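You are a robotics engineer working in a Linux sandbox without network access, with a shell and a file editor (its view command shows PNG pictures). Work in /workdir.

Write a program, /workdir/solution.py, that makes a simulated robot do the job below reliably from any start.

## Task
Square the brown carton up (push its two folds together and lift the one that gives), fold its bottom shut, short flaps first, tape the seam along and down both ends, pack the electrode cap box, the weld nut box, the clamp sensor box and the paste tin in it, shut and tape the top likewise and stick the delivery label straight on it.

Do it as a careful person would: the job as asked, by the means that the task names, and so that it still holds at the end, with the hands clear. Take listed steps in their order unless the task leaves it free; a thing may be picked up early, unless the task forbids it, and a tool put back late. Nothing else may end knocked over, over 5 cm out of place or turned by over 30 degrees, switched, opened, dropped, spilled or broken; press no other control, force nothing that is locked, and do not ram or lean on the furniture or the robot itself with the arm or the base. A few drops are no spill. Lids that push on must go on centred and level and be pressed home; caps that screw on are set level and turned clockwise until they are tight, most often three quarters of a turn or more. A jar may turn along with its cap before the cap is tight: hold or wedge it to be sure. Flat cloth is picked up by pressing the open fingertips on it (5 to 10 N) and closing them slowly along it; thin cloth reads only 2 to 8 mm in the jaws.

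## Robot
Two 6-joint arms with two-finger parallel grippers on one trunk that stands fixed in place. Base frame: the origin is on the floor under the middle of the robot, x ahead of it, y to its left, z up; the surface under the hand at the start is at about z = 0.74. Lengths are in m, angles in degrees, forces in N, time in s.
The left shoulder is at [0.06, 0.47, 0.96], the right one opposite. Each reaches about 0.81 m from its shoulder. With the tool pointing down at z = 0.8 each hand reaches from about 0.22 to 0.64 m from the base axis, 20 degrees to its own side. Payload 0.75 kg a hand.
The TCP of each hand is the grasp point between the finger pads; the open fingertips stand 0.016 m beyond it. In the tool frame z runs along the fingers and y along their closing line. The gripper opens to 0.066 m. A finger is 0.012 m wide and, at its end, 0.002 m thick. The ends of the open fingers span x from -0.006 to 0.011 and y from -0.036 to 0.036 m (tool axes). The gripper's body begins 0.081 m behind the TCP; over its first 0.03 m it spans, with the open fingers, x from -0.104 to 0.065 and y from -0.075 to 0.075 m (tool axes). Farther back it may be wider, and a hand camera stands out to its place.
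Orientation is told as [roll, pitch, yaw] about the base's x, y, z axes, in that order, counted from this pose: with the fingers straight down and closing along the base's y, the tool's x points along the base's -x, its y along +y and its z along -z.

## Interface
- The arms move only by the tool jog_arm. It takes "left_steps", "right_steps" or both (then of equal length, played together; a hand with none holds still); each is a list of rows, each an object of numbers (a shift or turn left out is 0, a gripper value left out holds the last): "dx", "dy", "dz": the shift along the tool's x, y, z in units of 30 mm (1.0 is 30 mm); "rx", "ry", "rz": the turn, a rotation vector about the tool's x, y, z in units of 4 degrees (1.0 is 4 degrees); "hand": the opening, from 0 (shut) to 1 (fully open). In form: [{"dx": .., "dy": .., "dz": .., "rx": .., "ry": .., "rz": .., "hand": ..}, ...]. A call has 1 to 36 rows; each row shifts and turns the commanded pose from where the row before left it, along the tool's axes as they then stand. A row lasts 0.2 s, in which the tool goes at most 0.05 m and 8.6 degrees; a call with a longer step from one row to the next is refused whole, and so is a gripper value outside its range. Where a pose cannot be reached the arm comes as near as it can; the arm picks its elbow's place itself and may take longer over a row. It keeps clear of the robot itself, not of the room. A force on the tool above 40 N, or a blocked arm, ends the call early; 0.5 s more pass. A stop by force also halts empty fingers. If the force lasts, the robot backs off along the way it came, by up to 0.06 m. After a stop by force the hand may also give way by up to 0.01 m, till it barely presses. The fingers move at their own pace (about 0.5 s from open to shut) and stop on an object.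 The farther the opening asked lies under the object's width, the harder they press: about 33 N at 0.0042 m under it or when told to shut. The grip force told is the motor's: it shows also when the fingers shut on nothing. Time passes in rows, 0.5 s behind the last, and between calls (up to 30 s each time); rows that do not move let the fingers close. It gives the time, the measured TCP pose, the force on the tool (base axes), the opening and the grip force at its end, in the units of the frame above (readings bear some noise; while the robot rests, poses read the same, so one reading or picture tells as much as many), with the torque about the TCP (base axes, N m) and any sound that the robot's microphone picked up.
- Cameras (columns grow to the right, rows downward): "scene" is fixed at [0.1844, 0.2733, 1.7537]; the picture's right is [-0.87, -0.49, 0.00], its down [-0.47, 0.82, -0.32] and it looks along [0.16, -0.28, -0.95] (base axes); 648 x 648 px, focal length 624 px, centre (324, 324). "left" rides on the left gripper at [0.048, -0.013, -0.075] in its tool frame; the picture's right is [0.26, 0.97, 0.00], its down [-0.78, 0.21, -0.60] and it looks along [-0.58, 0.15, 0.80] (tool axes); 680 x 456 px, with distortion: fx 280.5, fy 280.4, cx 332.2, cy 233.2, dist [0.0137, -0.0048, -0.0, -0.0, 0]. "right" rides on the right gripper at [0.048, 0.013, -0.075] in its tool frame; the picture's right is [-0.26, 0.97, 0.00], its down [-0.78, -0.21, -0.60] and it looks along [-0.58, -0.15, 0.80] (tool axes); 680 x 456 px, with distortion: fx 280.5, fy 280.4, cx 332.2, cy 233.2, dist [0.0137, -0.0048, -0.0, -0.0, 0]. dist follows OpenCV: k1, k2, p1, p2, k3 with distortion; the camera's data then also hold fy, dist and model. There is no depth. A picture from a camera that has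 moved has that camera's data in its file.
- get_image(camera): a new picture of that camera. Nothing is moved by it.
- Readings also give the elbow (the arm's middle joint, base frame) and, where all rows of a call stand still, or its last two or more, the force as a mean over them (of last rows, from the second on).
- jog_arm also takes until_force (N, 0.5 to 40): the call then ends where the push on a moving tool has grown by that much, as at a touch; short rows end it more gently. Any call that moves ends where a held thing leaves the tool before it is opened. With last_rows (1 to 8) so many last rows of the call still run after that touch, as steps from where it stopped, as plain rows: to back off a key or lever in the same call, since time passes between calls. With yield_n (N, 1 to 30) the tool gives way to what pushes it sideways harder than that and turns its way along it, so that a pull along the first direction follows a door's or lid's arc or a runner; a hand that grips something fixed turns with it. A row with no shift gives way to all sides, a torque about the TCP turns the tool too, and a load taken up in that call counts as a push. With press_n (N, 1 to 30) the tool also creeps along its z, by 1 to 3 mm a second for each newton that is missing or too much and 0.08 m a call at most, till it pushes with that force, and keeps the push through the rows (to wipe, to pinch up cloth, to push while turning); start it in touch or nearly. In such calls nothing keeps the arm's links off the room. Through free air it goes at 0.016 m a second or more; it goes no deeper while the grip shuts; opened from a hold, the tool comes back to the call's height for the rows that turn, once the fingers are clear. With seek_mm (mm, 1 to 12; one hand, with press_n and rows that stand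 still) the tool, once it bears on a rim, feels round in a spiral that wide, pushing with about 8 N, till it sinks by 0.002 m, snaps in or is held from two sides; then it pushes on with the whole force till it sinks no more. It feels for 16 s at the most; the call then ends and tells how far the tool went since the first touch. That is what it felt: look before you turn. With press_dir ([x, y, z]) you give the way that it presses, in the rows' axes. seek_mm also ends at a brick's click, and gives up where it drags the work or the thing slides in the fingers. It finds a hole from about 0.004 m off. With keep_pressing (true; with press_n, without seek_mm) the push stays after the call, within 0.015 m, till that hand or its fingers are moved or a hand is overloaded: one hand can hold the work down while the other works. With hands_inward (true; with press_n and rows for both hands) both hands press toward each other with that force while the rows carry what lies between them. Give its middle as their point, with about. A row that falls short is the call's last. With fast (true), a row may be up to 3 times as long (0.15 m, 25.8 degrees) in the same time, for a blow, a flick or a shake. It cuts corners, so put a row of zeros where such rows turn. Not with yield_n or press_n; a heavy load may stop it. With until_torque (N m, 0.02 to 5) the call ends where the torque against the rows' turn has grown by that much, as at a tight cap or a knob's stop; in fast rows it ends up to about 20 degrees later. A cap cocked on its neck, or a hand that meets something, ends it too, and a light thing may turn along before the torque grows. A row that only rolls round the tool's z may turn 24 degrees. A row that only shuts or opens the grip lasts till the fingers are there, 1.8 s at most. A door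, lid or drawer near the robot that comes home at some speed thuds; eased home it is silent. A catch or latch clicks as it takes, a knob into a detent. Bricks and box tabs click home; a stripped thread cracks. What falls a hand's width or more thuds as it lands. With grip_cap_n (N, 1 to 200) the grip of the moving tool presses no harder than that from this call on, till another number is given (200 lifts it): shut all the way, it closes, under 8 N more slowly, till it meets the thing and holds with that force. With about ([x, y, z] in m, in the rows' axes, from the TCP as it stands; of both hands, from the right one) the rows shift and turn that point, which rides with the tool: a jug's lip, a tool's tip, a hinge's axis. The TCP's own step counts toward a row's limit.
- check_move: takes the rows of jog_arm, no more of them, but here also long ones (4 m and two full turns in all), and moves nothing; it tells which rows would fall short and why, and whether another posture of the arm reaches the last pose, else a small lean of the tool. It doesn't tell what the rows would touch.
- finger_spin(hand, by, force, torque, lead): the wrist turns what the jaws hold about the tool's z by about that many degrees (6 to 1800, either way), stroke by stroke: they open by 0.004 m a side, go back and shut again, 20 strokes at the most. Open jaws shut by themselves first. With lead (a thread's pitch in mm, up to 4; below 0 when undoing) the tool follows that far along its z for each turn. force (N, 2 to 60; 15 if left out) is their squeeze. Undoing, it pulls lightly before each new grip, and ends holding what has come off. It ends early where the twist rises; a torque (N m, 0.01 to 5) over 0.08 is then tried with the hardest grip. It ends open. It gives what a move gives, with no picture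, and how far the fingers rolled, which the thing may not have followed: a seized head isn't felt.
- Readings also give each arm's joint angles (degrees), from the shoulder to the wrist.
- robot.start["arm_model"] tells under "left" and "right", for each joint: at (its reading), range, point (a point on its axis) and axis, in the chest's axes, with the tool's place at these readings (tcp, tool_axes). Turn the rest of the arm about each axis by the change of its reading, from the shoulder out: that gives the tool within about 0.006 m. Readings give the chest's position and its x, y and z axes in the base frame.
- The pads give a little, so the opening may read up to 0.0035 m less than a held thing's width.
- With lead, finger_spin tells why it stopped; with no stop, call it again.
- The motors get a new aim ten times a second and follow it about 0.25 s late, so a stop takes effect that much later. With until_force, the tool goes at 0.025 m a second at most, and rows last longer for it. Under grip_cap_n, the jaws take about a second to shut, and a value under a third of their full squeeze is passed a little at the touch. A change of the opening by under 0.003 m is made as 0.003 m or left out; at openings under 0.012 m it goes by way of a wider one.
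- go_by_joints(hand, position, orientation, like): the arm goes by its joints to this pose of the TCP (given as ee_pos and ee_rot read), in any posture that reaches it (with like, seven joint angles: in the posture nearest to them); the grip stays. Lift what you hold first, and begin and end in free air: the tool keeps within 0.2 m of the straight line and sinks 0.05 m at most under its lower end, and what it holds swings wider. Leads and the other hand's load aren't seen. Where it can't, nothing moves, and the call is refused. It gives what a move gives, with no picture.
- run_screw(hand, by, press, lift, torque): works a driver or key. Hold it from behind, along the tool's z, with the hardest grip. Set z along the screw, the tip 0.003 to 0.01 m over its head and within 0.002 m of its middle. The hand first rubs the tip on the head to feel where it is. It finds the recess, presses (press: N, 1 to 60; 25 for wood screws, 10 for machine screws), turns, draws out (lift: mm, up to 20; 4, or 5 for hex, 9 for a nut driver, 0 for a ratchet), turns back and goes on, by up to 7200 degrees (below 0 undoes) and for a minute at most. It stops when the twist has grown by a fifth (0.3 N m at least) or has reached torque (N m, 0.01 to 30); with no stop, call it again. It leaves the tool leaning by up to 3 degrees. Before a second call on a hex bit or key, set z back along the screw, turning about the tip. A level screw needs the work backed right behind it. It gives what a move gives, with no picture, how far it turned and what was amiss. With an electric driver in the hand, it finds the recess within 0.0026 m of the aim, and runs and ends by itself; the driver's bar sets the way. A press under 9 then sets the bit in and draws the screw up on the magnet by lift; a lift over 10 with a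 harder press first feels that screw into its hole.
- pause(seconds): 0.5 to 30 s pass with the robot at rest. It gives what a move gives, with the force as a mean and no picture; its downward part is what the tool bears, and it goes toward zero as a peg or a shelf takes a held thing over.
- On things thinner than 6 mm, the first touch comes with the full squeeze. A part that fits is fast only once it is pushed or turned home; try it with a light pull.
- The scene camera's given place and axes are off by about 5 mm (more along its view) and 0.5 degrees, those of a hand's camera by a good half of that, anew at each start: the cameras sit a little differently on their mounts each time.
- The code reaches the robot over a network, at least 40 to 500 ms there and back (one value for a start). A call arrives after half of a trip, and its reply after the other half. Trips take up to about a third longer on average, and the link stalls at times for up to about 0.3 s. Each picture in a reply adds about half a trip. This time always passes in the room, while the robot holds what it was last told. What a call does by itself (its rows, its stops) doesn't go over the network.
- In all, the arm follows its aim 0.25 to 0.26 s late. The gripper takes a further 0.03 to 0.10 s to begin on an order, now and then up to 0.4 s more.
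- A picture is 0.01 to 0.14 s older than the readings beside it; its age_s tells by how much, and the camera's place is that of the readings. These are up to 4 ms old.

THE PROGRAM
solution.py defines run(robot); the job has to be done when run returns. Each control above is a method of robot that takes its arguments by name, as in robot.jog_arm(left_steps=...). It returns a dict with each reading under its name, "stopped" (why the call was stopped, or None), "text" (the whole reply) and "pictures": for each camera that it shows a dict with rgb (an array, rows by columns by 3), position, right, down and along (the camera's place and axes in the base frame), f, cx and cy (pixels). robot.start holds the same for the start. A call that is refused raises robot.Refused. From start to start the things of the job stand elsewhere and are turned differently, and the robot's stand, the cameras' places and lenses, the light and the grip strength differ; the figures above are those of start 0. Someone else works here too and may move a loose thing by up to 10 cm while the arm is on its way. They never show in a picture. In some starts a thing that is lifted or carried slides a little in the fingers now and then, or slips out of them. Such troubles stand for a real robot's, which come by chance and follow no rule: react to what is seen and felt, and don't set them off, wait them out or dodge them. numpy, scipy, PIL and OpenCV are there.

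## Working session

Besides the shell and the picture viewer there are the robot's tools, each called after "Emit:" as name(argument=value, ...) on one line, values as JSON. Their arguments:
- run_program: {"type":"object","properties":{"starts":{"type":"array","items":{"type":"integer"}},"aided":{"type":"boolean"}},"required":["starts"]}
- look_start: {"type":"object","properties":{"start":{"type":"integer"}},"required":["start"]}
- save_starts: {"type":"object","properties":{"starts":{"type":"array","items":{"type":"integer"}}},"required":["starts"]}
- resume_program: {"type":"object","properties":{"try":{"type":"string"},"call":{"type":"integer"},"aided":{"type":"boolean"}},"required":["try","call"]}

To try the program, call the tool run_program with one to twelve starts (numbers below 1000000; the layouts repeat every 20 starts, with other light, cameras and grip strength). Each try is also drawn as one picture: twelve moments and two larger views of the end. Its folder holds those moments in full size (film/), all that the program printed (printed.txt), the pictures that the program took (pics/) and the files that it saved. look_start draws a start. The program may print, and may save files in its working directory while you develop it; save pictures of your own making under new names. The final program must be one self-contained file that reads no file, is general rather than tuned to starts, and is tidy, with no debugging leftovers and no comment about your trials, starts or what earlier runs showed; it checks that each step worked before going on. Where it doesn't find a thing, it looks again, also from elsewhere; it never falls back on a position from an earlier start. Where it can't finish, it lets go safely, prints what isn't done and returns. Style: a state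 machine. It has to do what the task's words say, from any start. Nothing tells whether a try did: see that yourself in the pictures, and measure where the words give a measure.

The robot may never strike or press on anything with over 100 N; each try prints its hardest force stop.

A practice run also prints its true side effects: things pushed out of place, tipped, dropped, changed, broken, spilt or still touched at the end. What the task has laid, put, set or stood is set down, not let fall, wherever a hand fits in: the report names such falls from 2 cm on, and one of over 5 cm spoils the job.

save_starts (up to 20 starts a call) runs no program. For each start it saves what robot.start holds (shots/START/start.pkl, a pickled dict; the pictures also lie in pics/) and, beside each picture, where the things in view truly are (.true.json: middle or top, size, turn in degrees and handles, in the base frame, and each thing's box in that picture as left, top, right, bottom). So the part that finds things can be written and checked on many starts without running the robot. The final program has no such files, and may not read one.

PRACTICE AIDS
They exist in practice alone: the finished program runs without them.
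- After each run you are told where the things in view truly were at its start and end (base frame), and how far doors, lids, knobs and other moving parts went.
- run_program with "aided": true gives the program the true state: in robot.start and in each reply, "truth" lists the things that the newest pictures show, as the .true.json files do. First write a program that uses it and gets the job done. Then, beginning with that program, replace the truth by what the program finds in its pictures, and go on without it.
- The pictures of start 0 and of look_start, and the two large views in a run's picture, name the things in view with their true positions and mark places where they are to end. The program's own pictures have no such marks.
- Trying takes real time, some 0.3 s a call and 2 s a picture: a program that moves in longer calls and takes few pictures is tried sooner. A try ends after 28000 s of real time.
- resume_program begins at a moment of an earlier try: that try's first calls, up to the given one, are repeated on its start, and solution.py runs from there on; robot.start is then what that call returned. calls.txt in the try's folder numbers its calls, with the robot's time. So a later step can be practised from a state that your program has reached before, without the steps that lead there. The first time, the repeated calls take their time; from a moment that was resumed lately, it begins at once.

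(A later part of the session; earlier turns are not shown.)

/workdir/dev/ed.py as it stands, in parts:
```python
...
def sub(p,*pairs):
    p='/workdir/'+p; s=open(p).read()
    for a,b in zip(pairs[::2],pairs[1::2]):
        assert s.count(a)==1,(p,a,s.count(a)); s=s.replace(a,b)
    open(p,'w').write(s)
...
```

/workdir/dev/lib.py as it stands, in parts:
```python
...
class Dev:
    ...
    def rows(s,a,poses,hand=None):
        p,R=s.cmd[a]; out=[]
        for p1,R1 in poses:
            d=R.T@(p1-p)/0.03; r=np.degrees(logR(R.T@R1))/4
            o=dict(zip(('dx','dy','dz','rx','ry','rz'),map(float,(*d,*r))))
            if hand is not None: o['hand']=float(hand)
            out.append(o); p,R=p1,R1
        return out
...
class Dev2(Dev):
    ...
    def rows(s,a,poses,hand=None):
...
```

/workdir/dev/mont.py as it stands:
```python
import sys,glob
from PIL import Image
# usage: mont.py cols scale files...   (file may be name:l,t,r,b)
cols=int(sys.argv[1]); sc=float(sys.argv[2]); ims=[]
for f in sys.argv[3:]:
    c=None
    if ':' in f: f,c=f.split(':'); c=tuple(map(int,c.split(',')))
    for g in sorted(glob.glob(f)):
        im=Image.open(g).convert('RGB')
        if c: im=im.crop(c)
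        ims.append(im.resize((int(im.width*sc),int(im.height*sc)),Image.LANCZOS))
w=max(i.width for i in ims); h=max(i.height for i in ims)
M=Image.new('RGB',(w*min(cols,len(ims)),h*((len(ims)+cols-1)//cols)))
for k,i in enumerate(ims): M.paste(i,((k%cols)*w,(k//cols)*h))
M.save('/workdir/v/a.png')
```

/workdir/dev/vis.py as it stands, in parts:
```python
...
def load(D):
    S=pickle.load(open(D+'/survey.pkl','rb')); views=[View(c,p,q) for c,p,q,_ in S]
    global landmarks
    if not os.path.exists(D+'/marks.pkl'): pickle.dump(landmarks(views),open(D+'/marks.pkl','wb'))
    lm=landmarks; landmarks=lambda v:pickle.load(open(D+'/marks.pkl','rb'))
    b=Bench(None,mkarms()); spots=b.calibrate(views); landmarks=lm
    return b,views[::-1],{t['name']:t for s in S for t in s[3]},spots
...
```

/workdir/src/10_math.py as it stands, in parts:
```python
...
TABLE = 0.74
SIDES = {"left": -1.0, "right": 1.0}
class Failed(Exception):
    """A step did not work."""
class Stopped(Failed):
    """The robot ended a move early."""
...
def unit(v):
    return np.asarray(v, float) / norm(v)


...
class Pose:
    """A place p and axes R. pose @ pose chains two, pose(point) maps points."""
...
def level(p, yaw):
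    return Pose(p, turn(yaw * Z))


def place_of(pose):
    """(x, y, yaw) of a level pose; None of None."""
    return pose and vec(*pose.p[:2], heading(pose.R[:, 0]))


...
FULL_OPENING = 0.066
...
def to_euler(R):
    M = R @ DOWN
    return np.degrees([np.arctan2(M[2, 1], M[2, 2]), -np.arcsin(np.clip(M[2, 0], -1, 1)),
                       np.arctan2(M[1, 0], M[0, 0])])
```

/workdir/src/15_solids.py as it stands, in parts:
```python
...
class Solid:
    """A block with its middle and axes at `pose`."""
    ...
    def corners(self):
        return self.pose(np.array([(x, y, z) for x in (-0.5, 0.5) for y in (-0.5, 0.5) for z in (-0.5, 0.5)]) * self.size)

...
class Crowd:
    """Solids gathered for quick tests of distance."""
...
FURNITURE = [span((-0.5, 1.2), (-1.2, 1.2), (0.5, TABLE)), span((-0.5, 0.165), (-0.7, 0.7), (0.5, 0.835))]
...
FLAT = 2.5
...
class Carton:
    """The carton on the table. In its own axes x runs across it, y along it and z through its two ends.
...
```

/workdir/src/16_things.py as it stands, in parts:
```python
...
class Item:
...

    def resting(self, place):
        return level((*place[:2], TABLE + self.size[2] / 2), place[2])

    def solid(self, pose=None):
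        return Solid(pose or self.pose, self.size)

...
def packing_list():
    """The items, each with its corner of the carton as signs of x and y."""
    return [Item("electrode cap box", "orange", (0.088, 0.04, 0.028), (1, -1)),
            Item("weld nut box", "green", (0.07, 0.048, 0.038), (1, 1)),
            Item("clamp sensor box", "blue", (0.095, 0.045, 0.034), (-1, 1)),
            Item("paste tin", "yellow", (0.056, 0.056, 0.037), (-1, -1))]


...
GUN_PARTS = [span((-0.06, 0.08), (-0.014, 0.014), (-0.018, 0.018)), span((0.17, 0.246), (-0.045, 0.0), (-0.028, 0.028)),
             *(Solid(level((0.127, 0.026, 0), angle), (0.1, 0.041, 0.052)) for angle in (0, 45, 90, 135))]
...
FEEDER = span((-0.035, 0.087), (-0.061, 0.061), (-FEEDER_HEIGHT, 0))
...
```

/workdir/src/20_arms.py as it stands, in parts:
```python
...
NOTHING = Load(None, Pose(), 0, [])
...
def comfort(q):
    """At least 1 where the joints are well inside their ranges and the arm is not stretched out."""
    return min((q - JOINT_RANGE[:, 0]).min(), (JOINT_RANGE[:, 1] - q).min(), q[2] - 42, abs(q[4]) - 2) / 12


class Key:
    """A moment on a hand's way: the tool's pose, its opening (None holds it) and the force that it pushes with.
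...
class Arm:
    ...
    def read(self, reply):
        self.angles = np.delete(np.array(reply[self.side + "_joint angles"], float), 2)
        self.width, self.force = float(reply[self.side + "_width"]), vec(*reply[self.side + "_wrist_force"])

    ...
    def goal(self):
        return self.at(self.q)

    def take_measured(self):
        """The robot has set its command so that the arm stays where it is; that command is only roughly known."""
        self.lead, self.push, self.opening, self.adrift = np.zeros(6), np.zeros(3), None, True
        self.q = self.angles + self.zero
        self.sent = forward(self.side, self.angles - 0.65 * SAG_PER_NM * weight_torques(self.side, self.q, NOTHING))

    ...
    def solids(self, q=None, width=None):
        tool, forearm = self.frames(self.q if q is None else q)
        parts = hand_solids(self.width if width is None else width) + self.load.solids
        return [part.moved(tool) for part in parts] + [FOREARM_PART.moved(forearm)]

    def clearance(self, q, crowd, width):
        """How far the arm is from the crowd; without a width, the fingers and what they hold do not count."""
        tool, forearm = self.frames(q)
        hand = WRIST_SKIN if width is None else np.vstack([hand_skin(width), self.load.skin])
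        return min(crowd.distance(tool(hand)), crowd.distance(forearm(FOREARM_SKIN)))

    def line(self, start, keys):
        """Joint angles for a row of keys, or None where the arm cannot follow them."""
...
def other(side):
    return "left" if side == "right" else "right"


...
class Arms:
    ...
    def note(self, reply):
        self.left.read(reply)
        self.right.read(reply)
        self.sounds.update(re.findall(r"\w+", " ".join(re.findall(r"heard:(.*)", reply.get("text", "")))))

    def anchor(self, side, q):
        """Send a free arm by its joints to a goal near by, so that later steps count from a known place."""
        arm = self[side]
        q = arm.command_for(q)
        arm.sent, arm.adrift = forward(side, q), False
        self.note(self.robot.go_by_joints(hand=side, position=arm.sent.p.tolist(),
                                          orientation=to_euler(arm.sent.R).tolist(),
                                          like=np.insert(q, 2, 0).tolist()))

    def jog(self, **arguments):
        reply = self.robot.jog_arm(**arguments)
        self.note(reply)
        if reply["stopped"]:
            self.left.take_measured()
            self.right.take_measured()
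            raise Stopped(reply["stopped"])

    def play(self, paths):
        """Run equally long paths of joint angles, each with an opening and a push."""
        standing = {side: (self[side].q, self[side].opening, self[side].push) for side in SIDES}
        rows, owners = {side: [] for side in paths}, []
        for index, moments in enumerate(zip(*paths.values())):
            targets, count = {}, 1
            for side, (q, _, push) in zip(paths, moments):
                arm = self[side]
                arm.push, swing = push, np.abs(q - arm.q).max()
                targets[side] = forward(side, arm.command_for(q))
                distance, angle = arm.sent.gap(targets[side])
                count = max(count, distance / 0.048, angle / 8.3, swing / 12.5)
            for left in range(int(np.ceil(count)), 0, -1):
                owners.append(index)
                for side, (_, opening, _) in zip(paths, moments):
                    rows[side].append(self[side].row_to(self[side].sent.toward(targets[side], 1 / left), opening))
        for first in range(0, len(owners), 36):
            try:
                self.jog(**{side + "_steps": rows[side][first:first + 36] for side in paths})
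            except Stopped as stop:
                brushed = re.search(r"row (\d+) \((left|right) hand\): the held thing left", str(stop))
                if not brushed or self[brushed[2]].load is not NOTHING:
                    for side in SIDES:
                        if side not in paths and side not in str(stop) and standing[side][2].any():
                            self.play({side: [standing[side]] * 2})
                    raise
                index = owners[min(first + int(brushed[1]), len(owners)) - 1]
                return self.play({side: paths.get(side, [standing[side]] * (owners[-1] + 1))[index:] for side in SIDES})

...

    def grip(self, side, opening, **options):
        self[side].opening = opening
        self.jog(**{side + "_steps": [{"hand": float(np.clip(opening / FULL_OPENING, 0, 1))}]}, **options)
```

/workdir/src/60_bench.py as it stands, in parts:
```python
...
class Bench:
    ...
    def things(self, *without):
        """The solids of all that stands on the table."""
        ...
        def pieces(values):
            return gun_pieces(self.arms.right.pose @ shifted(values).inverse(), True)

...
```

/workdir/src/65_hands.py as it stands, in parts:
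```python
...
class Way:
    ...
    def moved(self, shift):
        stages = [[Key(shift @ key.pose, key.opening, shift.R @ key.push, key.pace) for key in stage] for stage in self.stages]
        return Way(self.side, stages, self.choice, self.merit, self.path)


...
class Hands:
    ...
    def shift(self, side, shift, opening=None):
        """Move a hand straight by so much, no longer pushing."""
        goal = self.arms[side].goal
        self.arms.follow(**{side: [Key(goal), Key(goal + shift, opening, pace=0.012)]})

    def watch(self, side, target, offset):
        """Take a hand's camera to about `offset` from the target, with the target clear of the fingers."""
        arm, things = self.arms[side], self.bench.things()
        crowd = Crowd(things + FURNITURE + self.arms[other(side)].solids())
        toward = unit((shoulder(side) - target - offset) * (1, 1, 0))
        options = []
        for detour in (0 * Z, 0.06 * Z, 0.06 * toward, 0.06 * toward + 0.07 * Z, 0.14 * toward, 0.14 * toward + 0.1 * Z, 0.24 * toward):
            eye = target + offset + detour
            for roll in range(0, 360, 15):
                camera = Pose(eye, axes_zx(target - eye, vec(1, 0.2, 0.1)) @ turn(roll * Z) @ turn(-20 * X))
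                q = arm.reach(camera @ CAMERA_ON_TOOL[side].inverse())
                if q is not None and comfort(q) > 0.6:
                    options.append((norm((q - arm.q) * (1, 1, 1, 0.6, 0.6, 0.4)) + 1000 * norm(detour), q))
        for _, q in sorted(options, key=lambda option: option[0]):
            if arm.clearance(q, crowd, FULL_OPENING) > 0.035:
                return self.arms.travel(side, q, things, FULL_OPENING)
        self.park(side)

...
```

View /workdir/runs/090_start7/film.png

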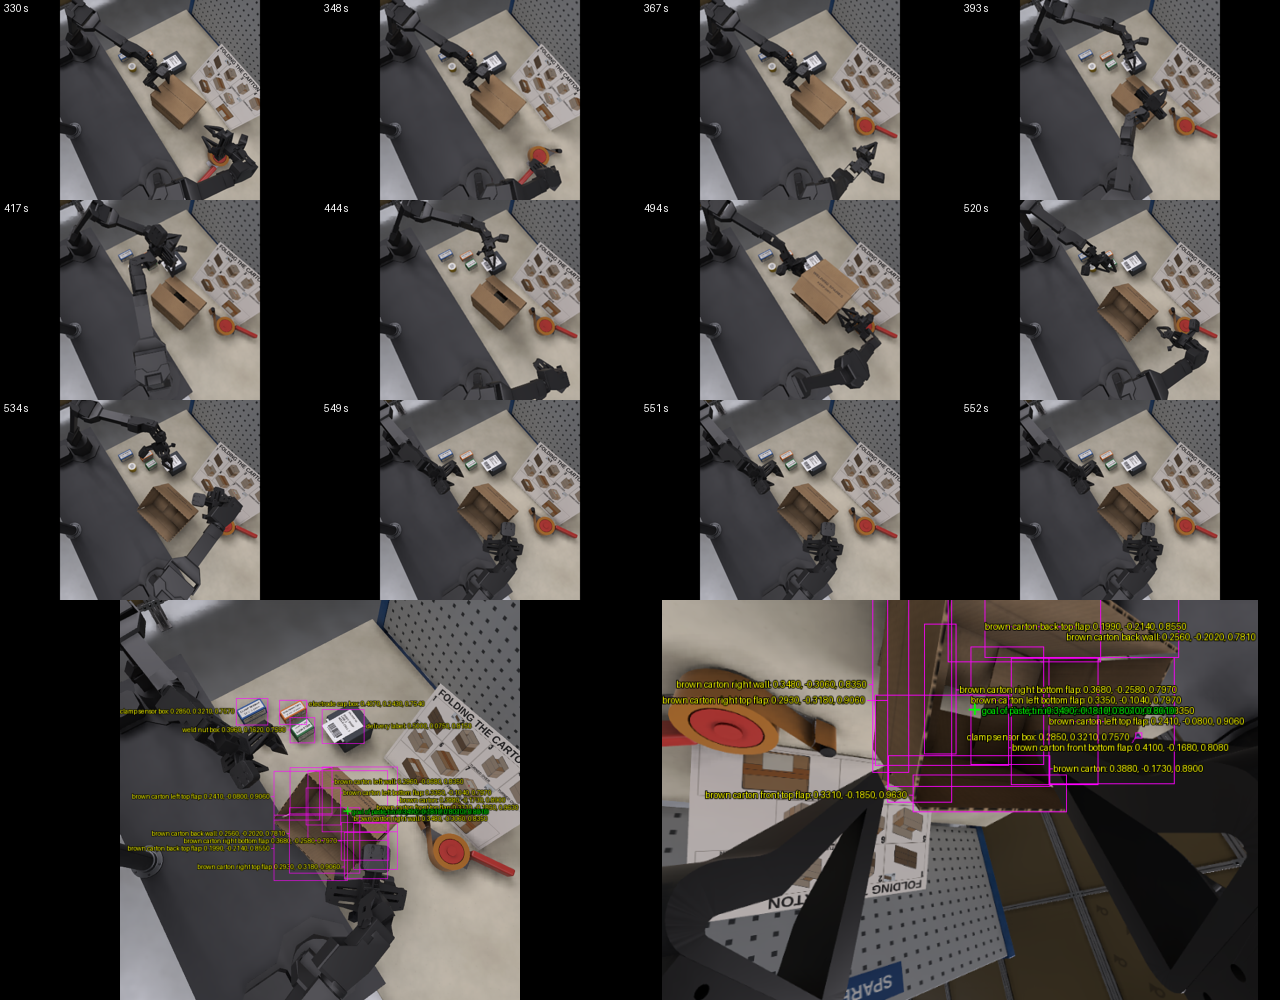

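```bash
cd /workdir; cat runs/087_start7/log.txt | head -30; echo; sed -n 150,200p runs/090_start7/calls.txt | cut -c1-150; echo; head -12 runs/089_start7/log.txt; ls runs/090_start7/film
```

```text
#133 t0 cpu0 pic0 == exp
   #136 t336 gun ok (282,-599,10.3) 
   #136 enter r 1.0 0
   #139 t340 gun ok (283,-599,10.3) [[0.285, -0.599, 0.769]]
0.05 -25 6 merit 0.9
   #142 enter r 0.0 0
   STOP #143 t350 stopped in row 6 (right hand): the held thing left the tool; the commanded pose is now the measured one F [4,-5,5] [-1,-1,0]
   NOTE #143 t350 heard: thud
   NOTE #143 t350 stopped in row 6 (right hand): the held thing left the tool; the commanded pose is now the measured one
   FAILED #143 stopped in row 6 (right hand): the held thing left the tool; the commanded pose is now the measured one ['exp', 'enter', 'enter', 'travel', 'play', 'jog']
(369,-176,14.3) z876 sp87.9 b[85,90,86,90]
end #146 t350 cpu0

150 370.5 s jog_arm
151 378.3 s jog_arm
152 378.6 s get_image
153 383.0 s jog_arm
154 383.3 s get_image
155 385.8 s jog_arm
156 392.9 s jog_arm
157 395.7 s jog_arm
158 403.7 s jog_arm
159 404.1 s get_image
160 411.1 s jog_arm
161 411.4 s get_image
162 416.8 s jog_arm
163 417.2 s get_image
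164 419.9 s jog_arm
165 428.2 s jog_arm
166 433.3 s jog_arm
167 435.6 s go_by_joints
168 443.6 s jog_arm
169 445.2 s jog_arm
170 449.0 s jog_arm
171 450.9 s jog_arm
172 453.4 s jog_arm
173 457.2 s jog_arm
174 460.7 s jog_arm
175 460.9 s get_image
176 461.4 s get_image
177 461.9 s get_image
178 464.7 s jog_arm
179 466.9 s jog_arm
180 467.2 s get_image
181 467.7 s get_image
182 468.2 s get_image
183 474.9 s jog_arm
184 476.6 s go_by_joints
185 480.8 s jog_arm
186 484.7 s jog_arm
187 485.0 s get_image
188 485.5 s get_image
189 485.9 s get_image
190 494.5 s jog_arm
191 502.5 s jog_arm
192 506.1 s jog_arm
193 508.4 s jog_arm
194 510.2 s go_by_joints
195 513.1 s jog_arm
196 519.4 s jog_arm
197 519.7 s get_image
198 520.2 s get_image
199 520.6 s get_image
200 526.1 s jog_arm

#133 t0 cpu0 pic0 == fetch_gun
   #137 t342 gun ok (283,-599,10.2) [[0.285, -0.599, 0.769]]
   #137 enter r 1.0 0
   #140 t348 gun ok (283,-599,10.3) [[0.285, -0.599, 0.769]]
#143 t356 cpu0 pic4 == tape
   #143 enter r 0.9 (-50,60)
   #149 t367 grip ok [0,-3,-1] [0.9 1.1 0.2]
   #149 enter r 0.9 (-50,60)
   NOTE #151 t379 heard: rip, rip
   #152 grip[4,0,-3][0,1,1] w21.7 roller[-9,-112,72] est[-5,-106,68] goal[0,-114,74] F [2,2,-8] (369,-175,14.7) z876 sp87.9 b[90,90,90,90]
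   NOTE #153 t384 heard: rip, rip, rip
   #154 grip[4,0,-3][0,1,0] w21.7 roller[-4,3,66] est[-2,5,60] goal[0,0,65] F [-1,-7,4] (369,-175,14.7) z876 sp87.9 b[90,90,90,90]
00_330s.png
01_348s.png
02_367s.png
03_393s.png
04_417s.png
05_444s.png
06_494s.png
07_520s.png
08_534s.png
09_549s.png
10_551s.png
11_552s.png
```

```bash
cd /workdir; python3 dev/mont.py 3 1 runs/090_start7/film/00_330s.png runs/090_start7/film/01_348s.png runs/090_start7/film/02_367s.png; sed -n 130,150p runs/090_start7/calls.txt; sed -n 130,150p runs/087_start7/calls.txt
```

```text
130 326.9 s get_image
131 329.6 s jog_arm
132 330.0 s get_image
133 330.5 s get_image
134 338.8 s jog_arm
135 342.1 s jog_arm
136 342.4 s get_image
137 343.0 s get_image
138 348.3 s jog_arm
139 348.6 s get_image
140 349.0 s get_image
141 352.1 s jog_arm
142 353.2 s jog_arm
143 356.8 s jog_arm
144 361.5 s jog_arm
145 363.0 s go_by_joints
146 366.9 s jog_arm
147 367.3 s get_image
148 367.8 s get_image
149 368.2 s get_image
150 370.5 s jog_arm
130 326.9 s get_image
131 329.6 s jog_arm
132 330.0 s get_image
133 330.5 s get_image
134 336.5 s jog_arm
135 336.8 s get_image
136 337.4 s get_image
137 340.2 s jog_arm
138 340.6 s get_image
139 341.0 s get_image
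140 344.0 s jog_arm
141 345.3 s jog_arm
142 348.6 s jog_arm
143 350.9 s jog_arm
144 351.2 s get_image
145 351.7 s get_image
146 352.1 s get_image
```

View /workdir/v/a.png

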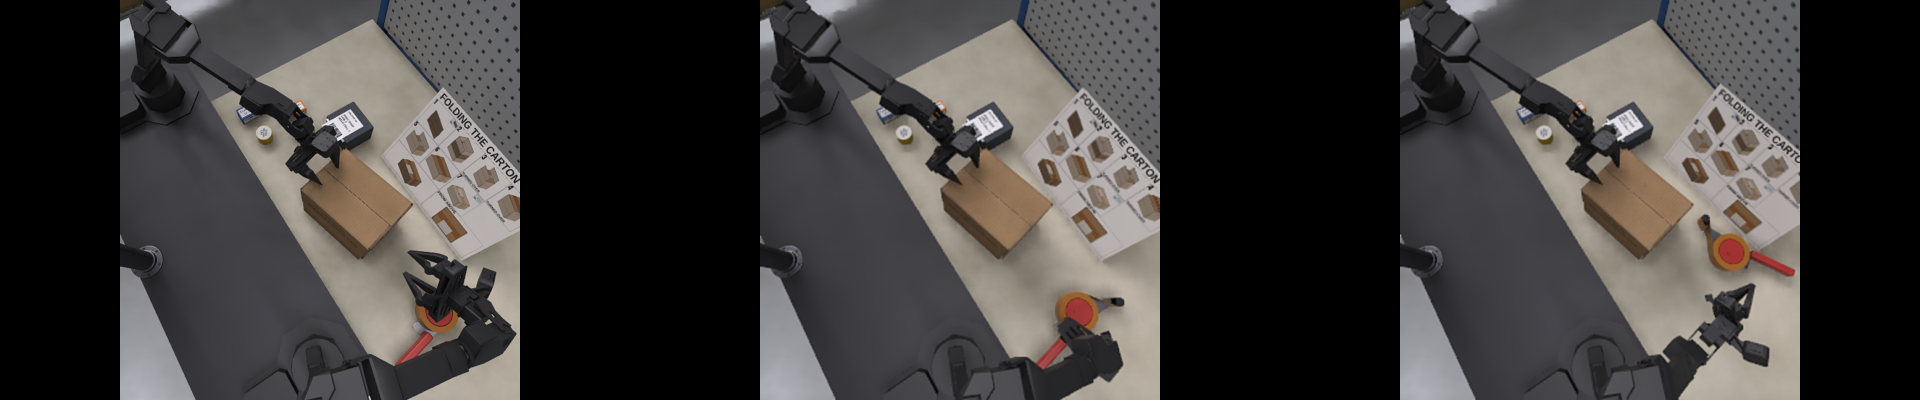

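```bash
cd /workdir; paste <(sed -n 133,165p runs/089_start7/calls.txt) <(sed -n 133,165p runs/090_start7/calls.txt); cat runs/088_start7/log.txt | head -20
```

```text
133 330.5 s get_image	133 330.5 s get_image
134 338.8 s jog_arm	134 338.8 s jog_arm
135 342.1 s jog_arm	135 342.1 s jog_arm
136 342.4 s get_image	136 342.4 s get_image
137 343.0 s get_image	137 343.0 s get_image
138 348.3 s jog_arm	138 348.3 s jog_arm
139 348.6 s get_image	139 348.6 s get_image
140 349.0 s get_image	140 349.0 s get_image
141 352.1 s jog_arm	141 352.1 s jog_arm
142 353.2 s jog_arm	142 353.2 s jog_arm
143 356.8 s jog_arm	143 356.8 s jog_arm
144 361.5 s jog_arm	144 361.5 s jog_arm
145 363.0 s go_by_joints	145 363.0 s go_by_joints
146 367.8 s jog_arm	146 366.9 s jog_arm
147 368.2 s get_image	147 367.3 s get_image
148 368.6 s get_image	148 367.8 s get_image
149 369.1 s get_image	149 368.2 s get_image
150 371.3 s jog_arm	150 370.5 s jog_arm
151 379.3 s jog_arm	151 378.3 s jog_arm
152 379.7 s get_image	152 378.6 s get_image
153 384.1 s jog_arm	153 383.0 s jog_arm
154 384.3 s get_image	154 383.3 s get_image
155 386.9 s jog_arm	155 385.8 s jog_arm
156 394.0 s jog_arm	156 392.9 s jog_arm
157 396.8 s jog_arm	157 395.7 s jog_arm
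158 404.6 s jog_arm	158 403.7 s jog_arm
159 405.0 s get_image	159 404.1 s get_image
160 412.0 s jog_arm	160 411.1 s jog_arm
161 412.2 s get_image	161 411.4 s get_image
162 417.6 s jog_arm	162 416.8 s jog_arm
163 417.9 s get_image	163 417.2 s get_image
164 420.7 s jog_arm	164 419.9 s jog_arm
165 429.0 s jog_arm	165 428.2 s jog_arm
#133 t0 cpu0 pic0 == exp
   #137 t341 gun ok (282,-599,10.3) [[0.285, -0.599, 0.769]]
   #137 enter r 1.0 0
   #140 t347 gun ok (283,-599,10.4) [[0.285, -0.599, 0.769]]
0.05 -25 6 merit 0.9
   #143 enter r 0.0 0
   touch grip[3,0,-4][0,2,1] w21.7 roller[52,-140,-3] est[48,-136,-7] goal[50,-136,0] F [1,-2,4] (368,-175,14.5) z876 sp87.8 b[90,90,90,90]
   up grip[5,-1,-4][0,2,0] w21.7 roller[52,-139,31] est[47,-136,25] goal[50,-136,35] F [2,-4,-15] (368,-175,14.5) z876 sp87.8 b[90,90,90,90]
   off grip[4,1,-3][0,2,1] w21.7 roller[51,-223,135] est[49,-217,131] goal[50,-216,140] F [2,-3,-11] (368,-175,14.5) z876 sp87.8 b[90,90,90,90]
0.05 -25 13 merit 0.9
   #151 enter r 0.0 0
   touch grip[2,0,-4][0,2,5] w22.6 roller[49,-142,-12] est[45,-125,-8] goal[50,-136,0] F [3,-6,3] (369,-175,14.3) z876 sp87.9 b[90,90,90,90]
   up grip[3,0,-4][0,2,5] w22.6 roller[49,-139,22] est[44,-124,25] goal[50,-136,35] F [4,-4,-16] (369,-175,14.3) z876 sp87.9 b[90,90,90,90]
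   off grip[2,1,-4][0,2,1] w21.7 roller[51,-222,135] est[48,-216,133] goal[50,-216,140] F [2,-1,-10] (369,-175,14.3) z876 sp87.9 b[90,90,90,90]
0 -38 8 merit 0.9739211199271741
   #158 enter r 0.0 0
   touch grip[1,0,-4][0,2,1] w21.7 roller[2,-139,-8] est[-3,-135,-8] goal[0,-136,0] F [3,-6,4] (369,-175,14.3) z876 sp87.9 b[90,90,90,90]
   NOTE #163 t408 heard: rip
   up grip[2,-1,-4][0,2,1] w21.7 roller[-1,-138,25] est[-5,-134,23] goal[0,-136,35] F [3,-3,-16] (369,-175,14.3) z876 sp87.9 b[90,90,90,90]
   NOTE #165 t412 heard: snap
```

```bash
cd /workdir; cat dev/dry.py; cat dev/two.sh dev/off.py; ls dev shots
```

```text
exec(open('/workdir/dev/off.py').read())
import traceback
class FR:
    class Refused(Exception): pass
    start={}
def fake(s):
    def note(self,r):
        for n in SIDES:
            a=self[n]
            if not hasattr(a,'q'): a.q=PARK.copy(); a.width=0.066; a.force=0*Z; a.angles=a.q; a.reading=forward(n,a.q); continue
            a.angles=a.q; a.reading=forward(n,a.q)
            if a.opening is not None:
                a.width=a.opening
                if a.opening==0:
                    p=a.goal.p; b=J.bench
                    for it in b.items:
                        if it.pose and norm(it.pose.p-p)<0.03: a.width=it.size[1]
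                    if b.gun and norm(b.gun(GUN_GRIP.p)-p)<0.02 : a.width=0.02
                    elif J.state=='fold_long': a.width=0.004
                    elif J.state.startswith('label'): a.width=0.0005
                    if a.load.thing: a.width=a.load.width
    Arms.note=note
    def jog(self,**k): J.rows+=max(len(v) for v in k.values() if isinstance(v,list)); self.note(None)
    Arms.jog=jog; Arms.anchor=lambda *a:0
    global J
    J=Job(FR()); J.rows=0; b=J.bench; J.log=[]
    place,gun,label,items,fx=pickle.load(open('/workdir/dev/lay%d.pkl'%s,'rb'))
    b.carton=Carton(place,lying=True,spread=FLAT); b.gun=Pose(*gun); b.label=Pose(*label); b.feeder=[FEEDER.moved(b.label)]
    for it,p in zip(b.items,items): it.pose=Pose(*p)
    b.fixtures=[Solid(Pose(p,R),z) for p,R,z in fx]
    b.pictures=lambda *a:[]
    for n in dir(b):
        if n.startswith('find_'): setattr(b,n,lambda *a:True)
    def fc(v): b.expect(b.carton); return True
    b.find_carton=fc; b.find_grip=lambda v,g:g
    en=J.enter
    def enter(*ways):
        J.log[-1]+=' '+'/'.join(explain(J,w) for w in ways if w.merit<LIM) if min(w.merit for w in ways)<LIM else ''
        en(*ways)
    J.enter=enter
    pk=J.park
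    def park(side):
        if sys._getframe(1).f_code.co_name=='watch': J.log[-1]+=' PARK'+side[0]
        pk(side)
    J.park=park
    mi=J.move_item
    def move_item(it,*a): J.log[-1]+=' >'+it.name[:2]; mi(it,*a)
    J.move_item=move_item
    return J
def explain(J,w):
    if w.path is None: return w.side[0]+'X'
    a=J.arms[w.side]; P=np.array(w.path); cf=[comfort(q) for q in P]; i=int(np.argmin(cf)); o='%s%.1f'%(w.side[0],w.merit)
    if cf[i]<w.merit+0.11: return o+'q%s@%d/%d'%(str(P[i].round().astype(int).tolist()).replace(' ',''),i,len(P))
    b=J.bench; wd=a.width; ws=[]
    for k in filled_in(sum(w.stages,[])): wd=wd if k.opening is None else k.opening; ws.append(wd)
    G={'table':FURNITURE[:1],'plat':FURNITURE[1:],'leaf':b.fixtures,'feed':b.feeder,'gun':[p.moved(b.gun) for p in GUN_PARTS] if b.gun else [],'carton':b.carton.solids(),**{it.name[:2]:[it.solid()] for it in b.items if it.pose}}
    r=[]
    for n,g in G.items():
        for soft in (0,1):
            d=[a.clearance(q,Crowd(g),None if soft else x)/(0.015 if soft else 0.02) for q,x in zip(P,ws)] if g else [9]
            r.append((abs(min(d)-w.merit),n,int(np.argmin(d))))
    return o+'%s@%d/%d'%(*min(r)[1:],len(P))
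LIM=float(os.environ.get('LIM',0.5))
def dry(s,until=None):
    J=fake(s); J.state='clear'; t0=time.time()
    try:
        while J.state and J.state!=until and len(J.log)<60:
            J.log.append(J.state+':'); t=time.time(); J.state=getattr(J,J.state)()
            if time.time()-t>8: J.log[-1]+=' [%.0fs]'%(time.time()-t)
    except Failed as e: J.log[-1]+=' FAILED %s @%s'%(e,[f.lineno and f.name for f in traceback.extract_tb(e.__traceback__)][1:])
    print(s,J.spot,'%ds rows%d'%(time.time()-t0,J.rows),' '.join(l for l in J.log if not l.endswith(':')),flush=True)
    return J
if __name__=='__main__':
    for s in map(int,sys.argv[1:]): dry(s)
#!/bin/bash
# two.sh script starts... : split over two cores
export OMP_NUM_THREADS=1 OPENBLAS_NUM_THREADS=1
s=$1; shift; a=(); b=(); i=0; for x in "$@"; do if ((i++%2)); then b+=($x); else a+=($x); fi; done
python3 /workdir/dev/$s ${a[@]} > /tmp/a.txt 2>&1 & python3 /workdir/dev/$s ${b[@]} > /tmp/b.txt 2>&1; wait; cat /tmp/a.txt /tmp/b.txt
import glob,sys,time,os,pickle,json
for f in sorted(glob.glob('/workdir/src/*.py')): exec(open(f).read())
np.set_printoptions(precision=4,suppress=True,linewidth=200)
V=vec
def mkarms():
    A={s:Arm(s) for s in SIDES}
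    for a in A.values(): a.width=0.066; a.q=V(-55,-42,122,0,80,0)
    return A
def showq(side,keys,idx=None):
    for b in (0,1):
        near=None; out=[]
        for i,k in enumerate(keys):
            o=postures(side,k.pose)
            if not o: out.append('FAR'); continue
            q=o[b] if near is None else min(o,key=lambda q:np.abs(wrap(q-near)).sum()); near=q
            if idx is None or i in idx: out.append(str(q.round().astype(int).tolist()).replace(' ',''))
        print(side[0],b,' '.join(out))
dev:
b.sh
cal1.py
cal2.py
col.py
core.py
crop.py
design.py
det1.py
det2.py
det3.py
det4.py
det5.py
det6.py
det7.py
dry.py
e1.py
e10.py
e11.py
e12.py
e13.py
e14.py
e15.py
e16.py
e17.py
e18.py
e19.py
e2.py
e20.py
e21.py
e22.py
e23.py
e24.py
e25.py
e26.py
e27.py
e28.py
e29.py
e2b.py
e3.py
e4.py
e5.py
e6.py
e7.py
e8.py
e9.py
ed.py
fit.py
fit2.py
fit3.py
fric.py
g1.py
g2.py
harness.py
hooks.py
lay.py
lay0.pkl
lay1.pkl
lay10.pkl
lay11.pkl
lay12.pkl
lay13.pkl
lay14.pkl
lay15.pkl
lay16.pkl
lay17.pkl
lay18.pkl
lay19.pkl
lay2.pkl
lay2.py
lay3.pkl
lay4.pkl
lay5.pkl
lay6.pkl
lay7.pkl
lay8.pkl
lay9.pkl
laydraw.py
lib.py
mk.sh
mk2.sh
mont.py
off.py
ov.py
sfm.py
spot.py
spot2.py
spot3.py
spot4.py
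stiff.py
two.sh
vis.py
x1.py
x2.py
x3.py
x4.py
x5.py
x6.py
x7.py
x8.py

shots:
0
1
10
11
12
13
14
15
16
17
18
19
2
3
4
5
6
7
8
9
```

```bash
cd /workdir; cat > dev/laydraw2.py <<'E'
exec(open('/workdir/dev/off.py').read())
def draw(s):
    place,gun,label,items,fx=pickle.load(open('/workdir/dev/lay%d.pkl'%s,'rb'))
    im=np.full((240,420,3),255,np.uint8)
    px=lambda P:np.c_[(0.55-P[:,1])*300,(0.85-P[:,0])*300].astype(np.int32)
    def poly(P,c,t=-1):
        h=cv2.convexHull(px(P)); cv2.fillConvexPoly(im,h,c) if t<0 else cv2.polylines(im,[h],True,c,t)
    poly(FURNITURE[1].corners(),(200,200,200))
    for p,R,z in fx[1:]:
        S=Solid(Pose(p,R),z); C=S.corners(); poly(C[C[:,2]>0.73],(230,200,200))
    for P in Carton(place,lying=True,spread=FLAT).pieces(): poly(P,(120,170,210))
    for part in GUN_PARTS: poly(part.moved(Pose(*gun)).corners(),(0,0,220))
    poly(FEEDER.moved(Pose(*label)).corners(),(80,80,80))
    for it,p in zip(packing_list(),items): poly(it.solid(Pose(*p)).corners(),(0,160,0))
    poly(Solid(level((0.375,-0.175,0),12),(0.178,0.248,0.1)).corners(),(0,0,0),1)
    for y in (-0.47,0.47): cv2.circle(im,tuple(px(np.array([[0.06,y]]))[0].tolist()),5,(0,0,0),-1)
    cv2.putText(im,str(s),(5,20),0,0.7,(0,0,0),2); cv2.rectangle(im,(0,0),(419,239),(0,0,0))
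    print(s,place_of(Pose(*gun)).round(2),place_of(Pose(*label)).round(2))
    return im
cv2.imwrite('/workdir/v/a.png',np.vstack([np.hstack([draw(4*r+c) for c in range(4)]) for r in range(5)]))
E
python3 dev/laydraw2.py
```

```text
0 [ 0.38 -0.49  0.89] [ 0.52  0.27 35.53]
1 [ 0.36 -0.61 -6.54] [ 0.57  0.03 34.59]
2 [ 0.39 -0.63  0.43] [ 0.6   0.03 12.9 ]
3 [ 0.38 -0.61 10.83] [ 0.66  0.08 12.08]
4 [ 0.35 -0.56 14.17] [ 0.56  0.13 -0.15]
5 [ 0.34 -0.65 11.56] [ 0.55  0.02 -0.38]
6 [ 0.3  -0.53 -9.97] [  0.51   0.1  -17.67]
7 [ 0.29 -0.6  10.93] [ 0.5   0.08 -0.19]
8 [ 0.45 -0.6  -6.18] [ 0.62  0.03 20.79]
9 [ 0.35 -0.61 -4.79] [ 0.55  0.03 15.19]
10 [ 0.39 -0.58 -6.26] [ 0.55  0.05 15.76]
11 [ 0.34 -0.57  0.81] [0.54 0.08 7.57]
12 [ 0.4  -0.65 -6.41] [ 0.52  0.02 -9.4 ]
13 [ 0.31 -0.58 17.37] [  0.56   0.19 -13.72]
14 [ 0.3  -0.68  2.1 ] [0.52 0.13 6.51]
15 [ 0.33 -0.63  4.  ] [  0.58   0.06 -19.14]
16 [ 0.4  -0.55 13.8 ] [0.6  0.13 1.17]
17 [ 0.29 -0.48 19.75] [  0.56   0.18 -19.5 ]
18 [ 0.34 -0.54  7.33] [ 0.51  0.12 -6.13]
19 [ 0.28 -0.57 -1.91] [ 0.46  0.21 17.58]
```

View /workdir/v/a.png

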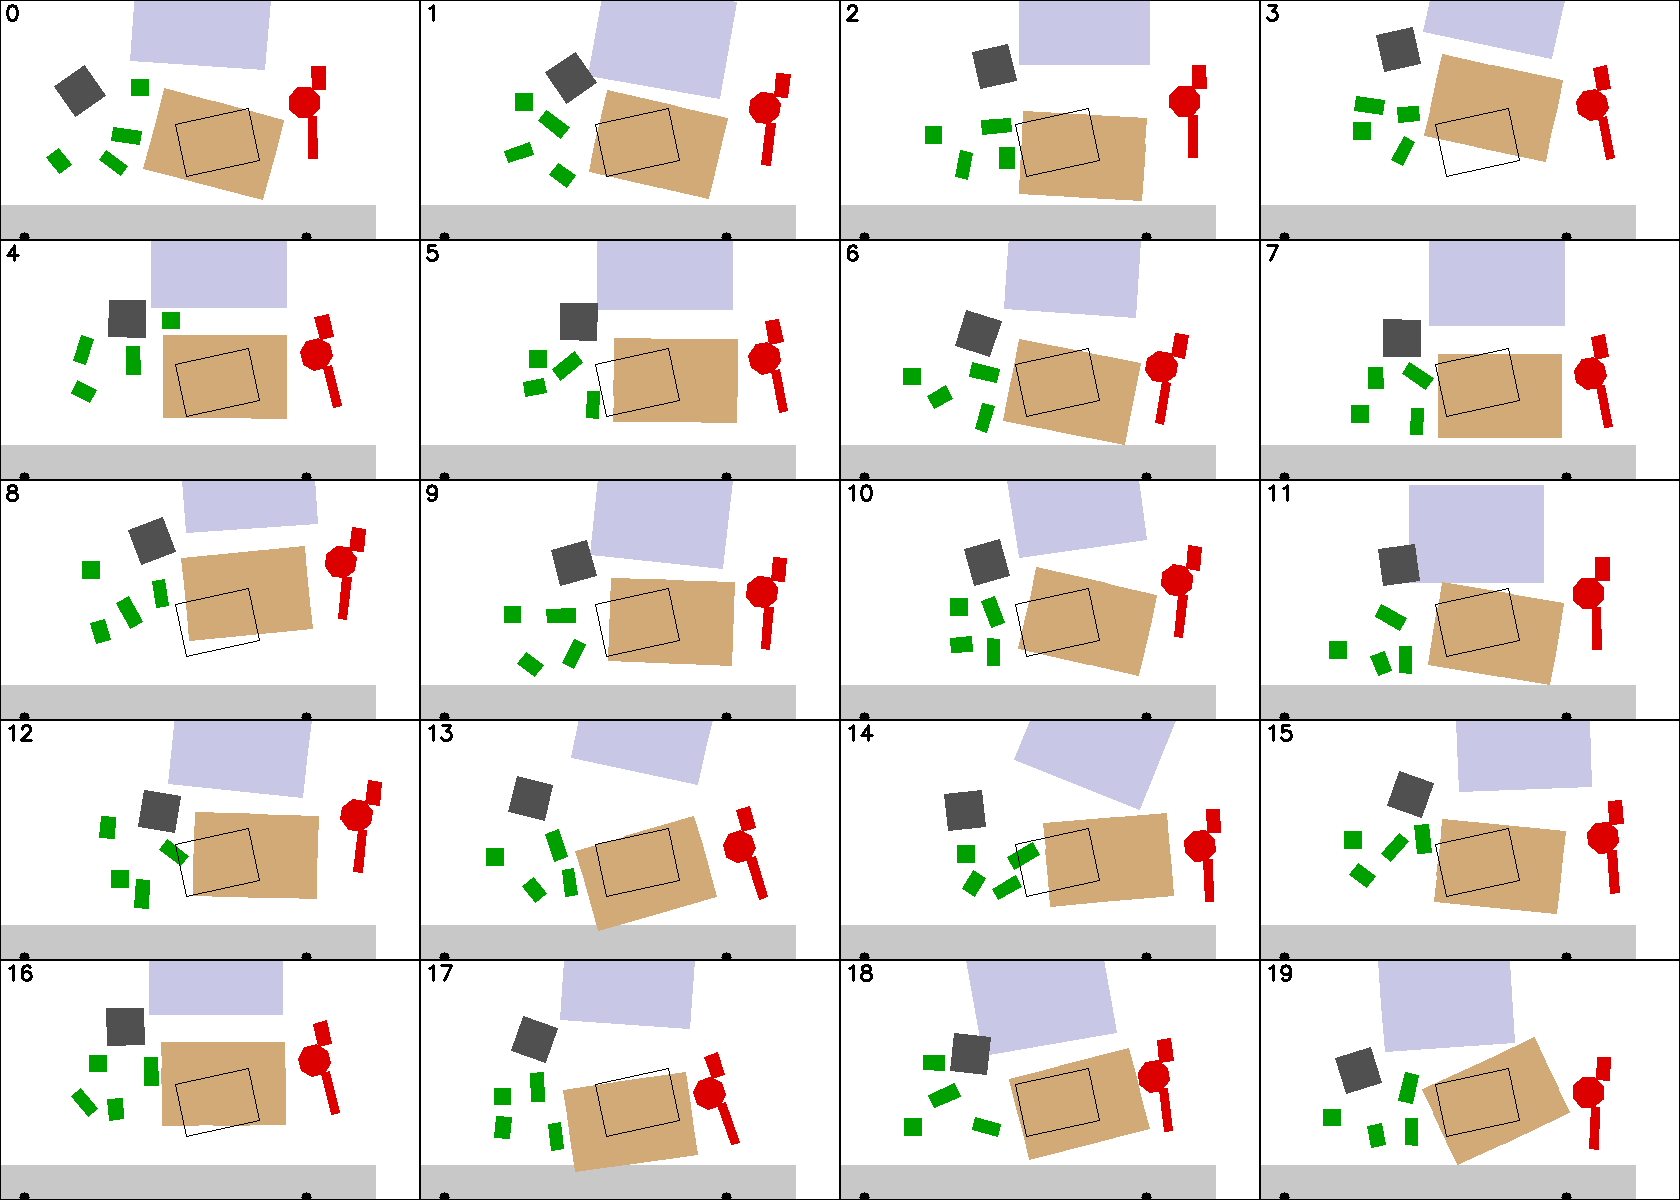

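```bash
cd /workdir; cat dev/ed.py; cat > /tmp/e.py <<'E'
exec(open('/workdir/dev/ed.py').read())
A='/workdir/src/20_arms.py'; J='/workdir/src/70_job.py'; H='/workdir/src/65_hands.py'; B='/workdir/src/60_bench.py'; F='/workdir/src/40_fit.py'
sub(A,'''        self.note(self.robot.go_by_joints(hand=side, position=arm.sent.p.tolist(),
                                          orientation=to_euler(arm.sent.R).tolist(),
                                          like=np.insert(q, 2, 0).tolist()))

    def jog(self, **arguments):
        reply = self.robot.jog_arm(**arguments)
        self.note(reply)
        if reply["stopped"]:
            self.left.take_measured()
            self.right.take_measured()
            raise Stopped(reply["stopped"])
''','''        self.move(self.robot.go_by_joints, hand=side, position=arm.sent.p.tolist(),
                  orientation=to_euler(arm.sent.R).tolist(), like=np.insert(q, 2, 0).tolist())

    def move(self, control, **arguments):
        """Call a control, and see that the move has run to its end with nothing lost."""
        try:
            reply = control(**arguments)
        except self.robot.Refused as refusal:
            reply = dict(self.robot.pause(seconds=0.5), stopped=f"refused: {refusal}")
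        self.note(reply)
        if reply["stopped"]:
            self.left.take_measured()
            self.right.take_measured()
            raise Stopped(reply["stopped"])
        for side in SIDES:
            if self[side].has_lost_load():
                raise Failed(f"the {self[side].load.thing} has slipped out of the {side} hand")
''','''                self.jog(**{side + "_steps": rows[side][first:first + 36] for side in paths})''',
'''                self.move(self.robot.jog_arm, **{side + "_steps": rows[side][first:first + 36] for side in paths})''',
'''    def grip(self, side, opening, **options):
        self[side].opening = opening
        self.jog(**{side + "_steps": [{"hand": float(np.clip(opening / FULL_OPENING, 0, 1))}]}, **options)''',
'''    def grip(self, side, opening):
        self[side].opening = opening
        self.move(self.robot.jog_arm, **{side + "_steps": [{"hand": float(np.clip(opening / FULL_OPENING, 0, 1))}]})

    def wait(self, seconds):
        self.note(self.robot.pause(seconds=seconds))''',
'''    def take_measured(self):''','''    def has_lost_load(self):
        return self.width < self.load.width - 0.008

    def take_measured(self):''')
sub('/workdir/src/16_things.py','''    def resting(self, place):
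        return level((*place[:2], TABLE + self.size[2] / 2), place[2])
''','''    def __str__(self):
        return self.name

    def resting(self, place):
        return level((*place[:2], TABLE + self.size[2] / 2), place[2])
''')
sub(H,'''    def watch(self, side, target, offset):''','''    def back_off(self, side):
        """Take a hand out of whatever it may touch, in short straight steps."""
        arm = self.arms[side]
        crowd = Crowd(self.bench.things() + FURNITURE + self.arms[other(side)].solids())

        def merit(direction):
            path = arm.line(arm.q, [Key(arm.goal + length * direction) for length in (0.01, 0.025, 0.04)])
            if not path or min(map(comfort, path)) < min(0, comfort(arm.q)):
                return -np.inf
            return np.mean([arm.clearance(q, crowd, arm.width) for q in path]) + 0.006 * direction @ natural

        for _ in range(4):
            natural = -arm.goal.R[:, 2] if arm.load is NOTHING else Z
            directions = [unit(natural + aside) for aside in (0 * Z, Z, -X, Y, -Y, 2 * Y, -2 * Y, X)]
            if arm.clearance(arm.q, crowd, arm.width) < 0.025 and merit(max(directions, key=merit)) > -np.inf:
                self.shift(side, 0.04 * max(directions, key=merit))

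    def watch(self, side, target, offset):''')
E
python3 /tmp/e.py; grep -n "def redef" -A12 dev/ed.py | head -0
```

```text
import re
def sub(p,*pairs):
    p='/workdir/'+p; s=open(p).read()
    for a,b in zip(pairs[::2],pairs[1::2]):
        assert s.count(a)==1,(p,a,s.count(a)); s=s.replace(a,b)
    open(p,'w').write(s)
def redef(p,name,text):
    """replace def/class `name` (top level or method) by text; empty text deletes"""
    p='/workdir/'+p; L=open(p).read().split('\n'); text=text.strip('\n'); dep=lambda l:len(l)-len(l.lstrip())
    idx=[i for i,l in enumerate(L) if re.match(r'\s*(def|class) %s\b'%name,l) and (not text or dep(l)==dep(text))]
    assert len(idx)==1,(name,idx); i=idx[0]; j=i+1
    while j<len(L) and (not L[j].strip() or dep(L[j])>dep(L[i])): j+=1
    if text:
        while not L[j-1].strip(): j-=1
        L[i:j]=text.split('\n')
    else: del L[i:j]
    open(p,'w').write('\n'.join(L))Traceback (most recent call last):
  File "/tmp/e.py", line 3, in <module>
    sub(A,'''        self.note(self.robot.go_by_joints(hand=side, position=arm.sent.p.tolist(),
    ~~~^^^^^^^^^^^^^^^^^^^^^^^^^^^^^^^^^^^^^^^^^^^^^^^^^^^^^^^^^^^^^^^^^^^^^^^^^^^^^^^^^^^^^^^^
                                              orientation=to_euler(arm.sent.R).tolist(),
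                                              ^^^^^^^^^^^^^^^^^^^^^^^^^^^^^^^^^^^^^^^^^^
    ...<39 lines>...
    
    
        def take_measured(self):''')
        ^^^^^^^^^^^^^^^^^^^^^^^^^^^^
  File "<string>", line 3, in sub
FileNotFoundError: [Errno 2] No such file or directory: '/workdir//workdir/src/20_arms.py'
```

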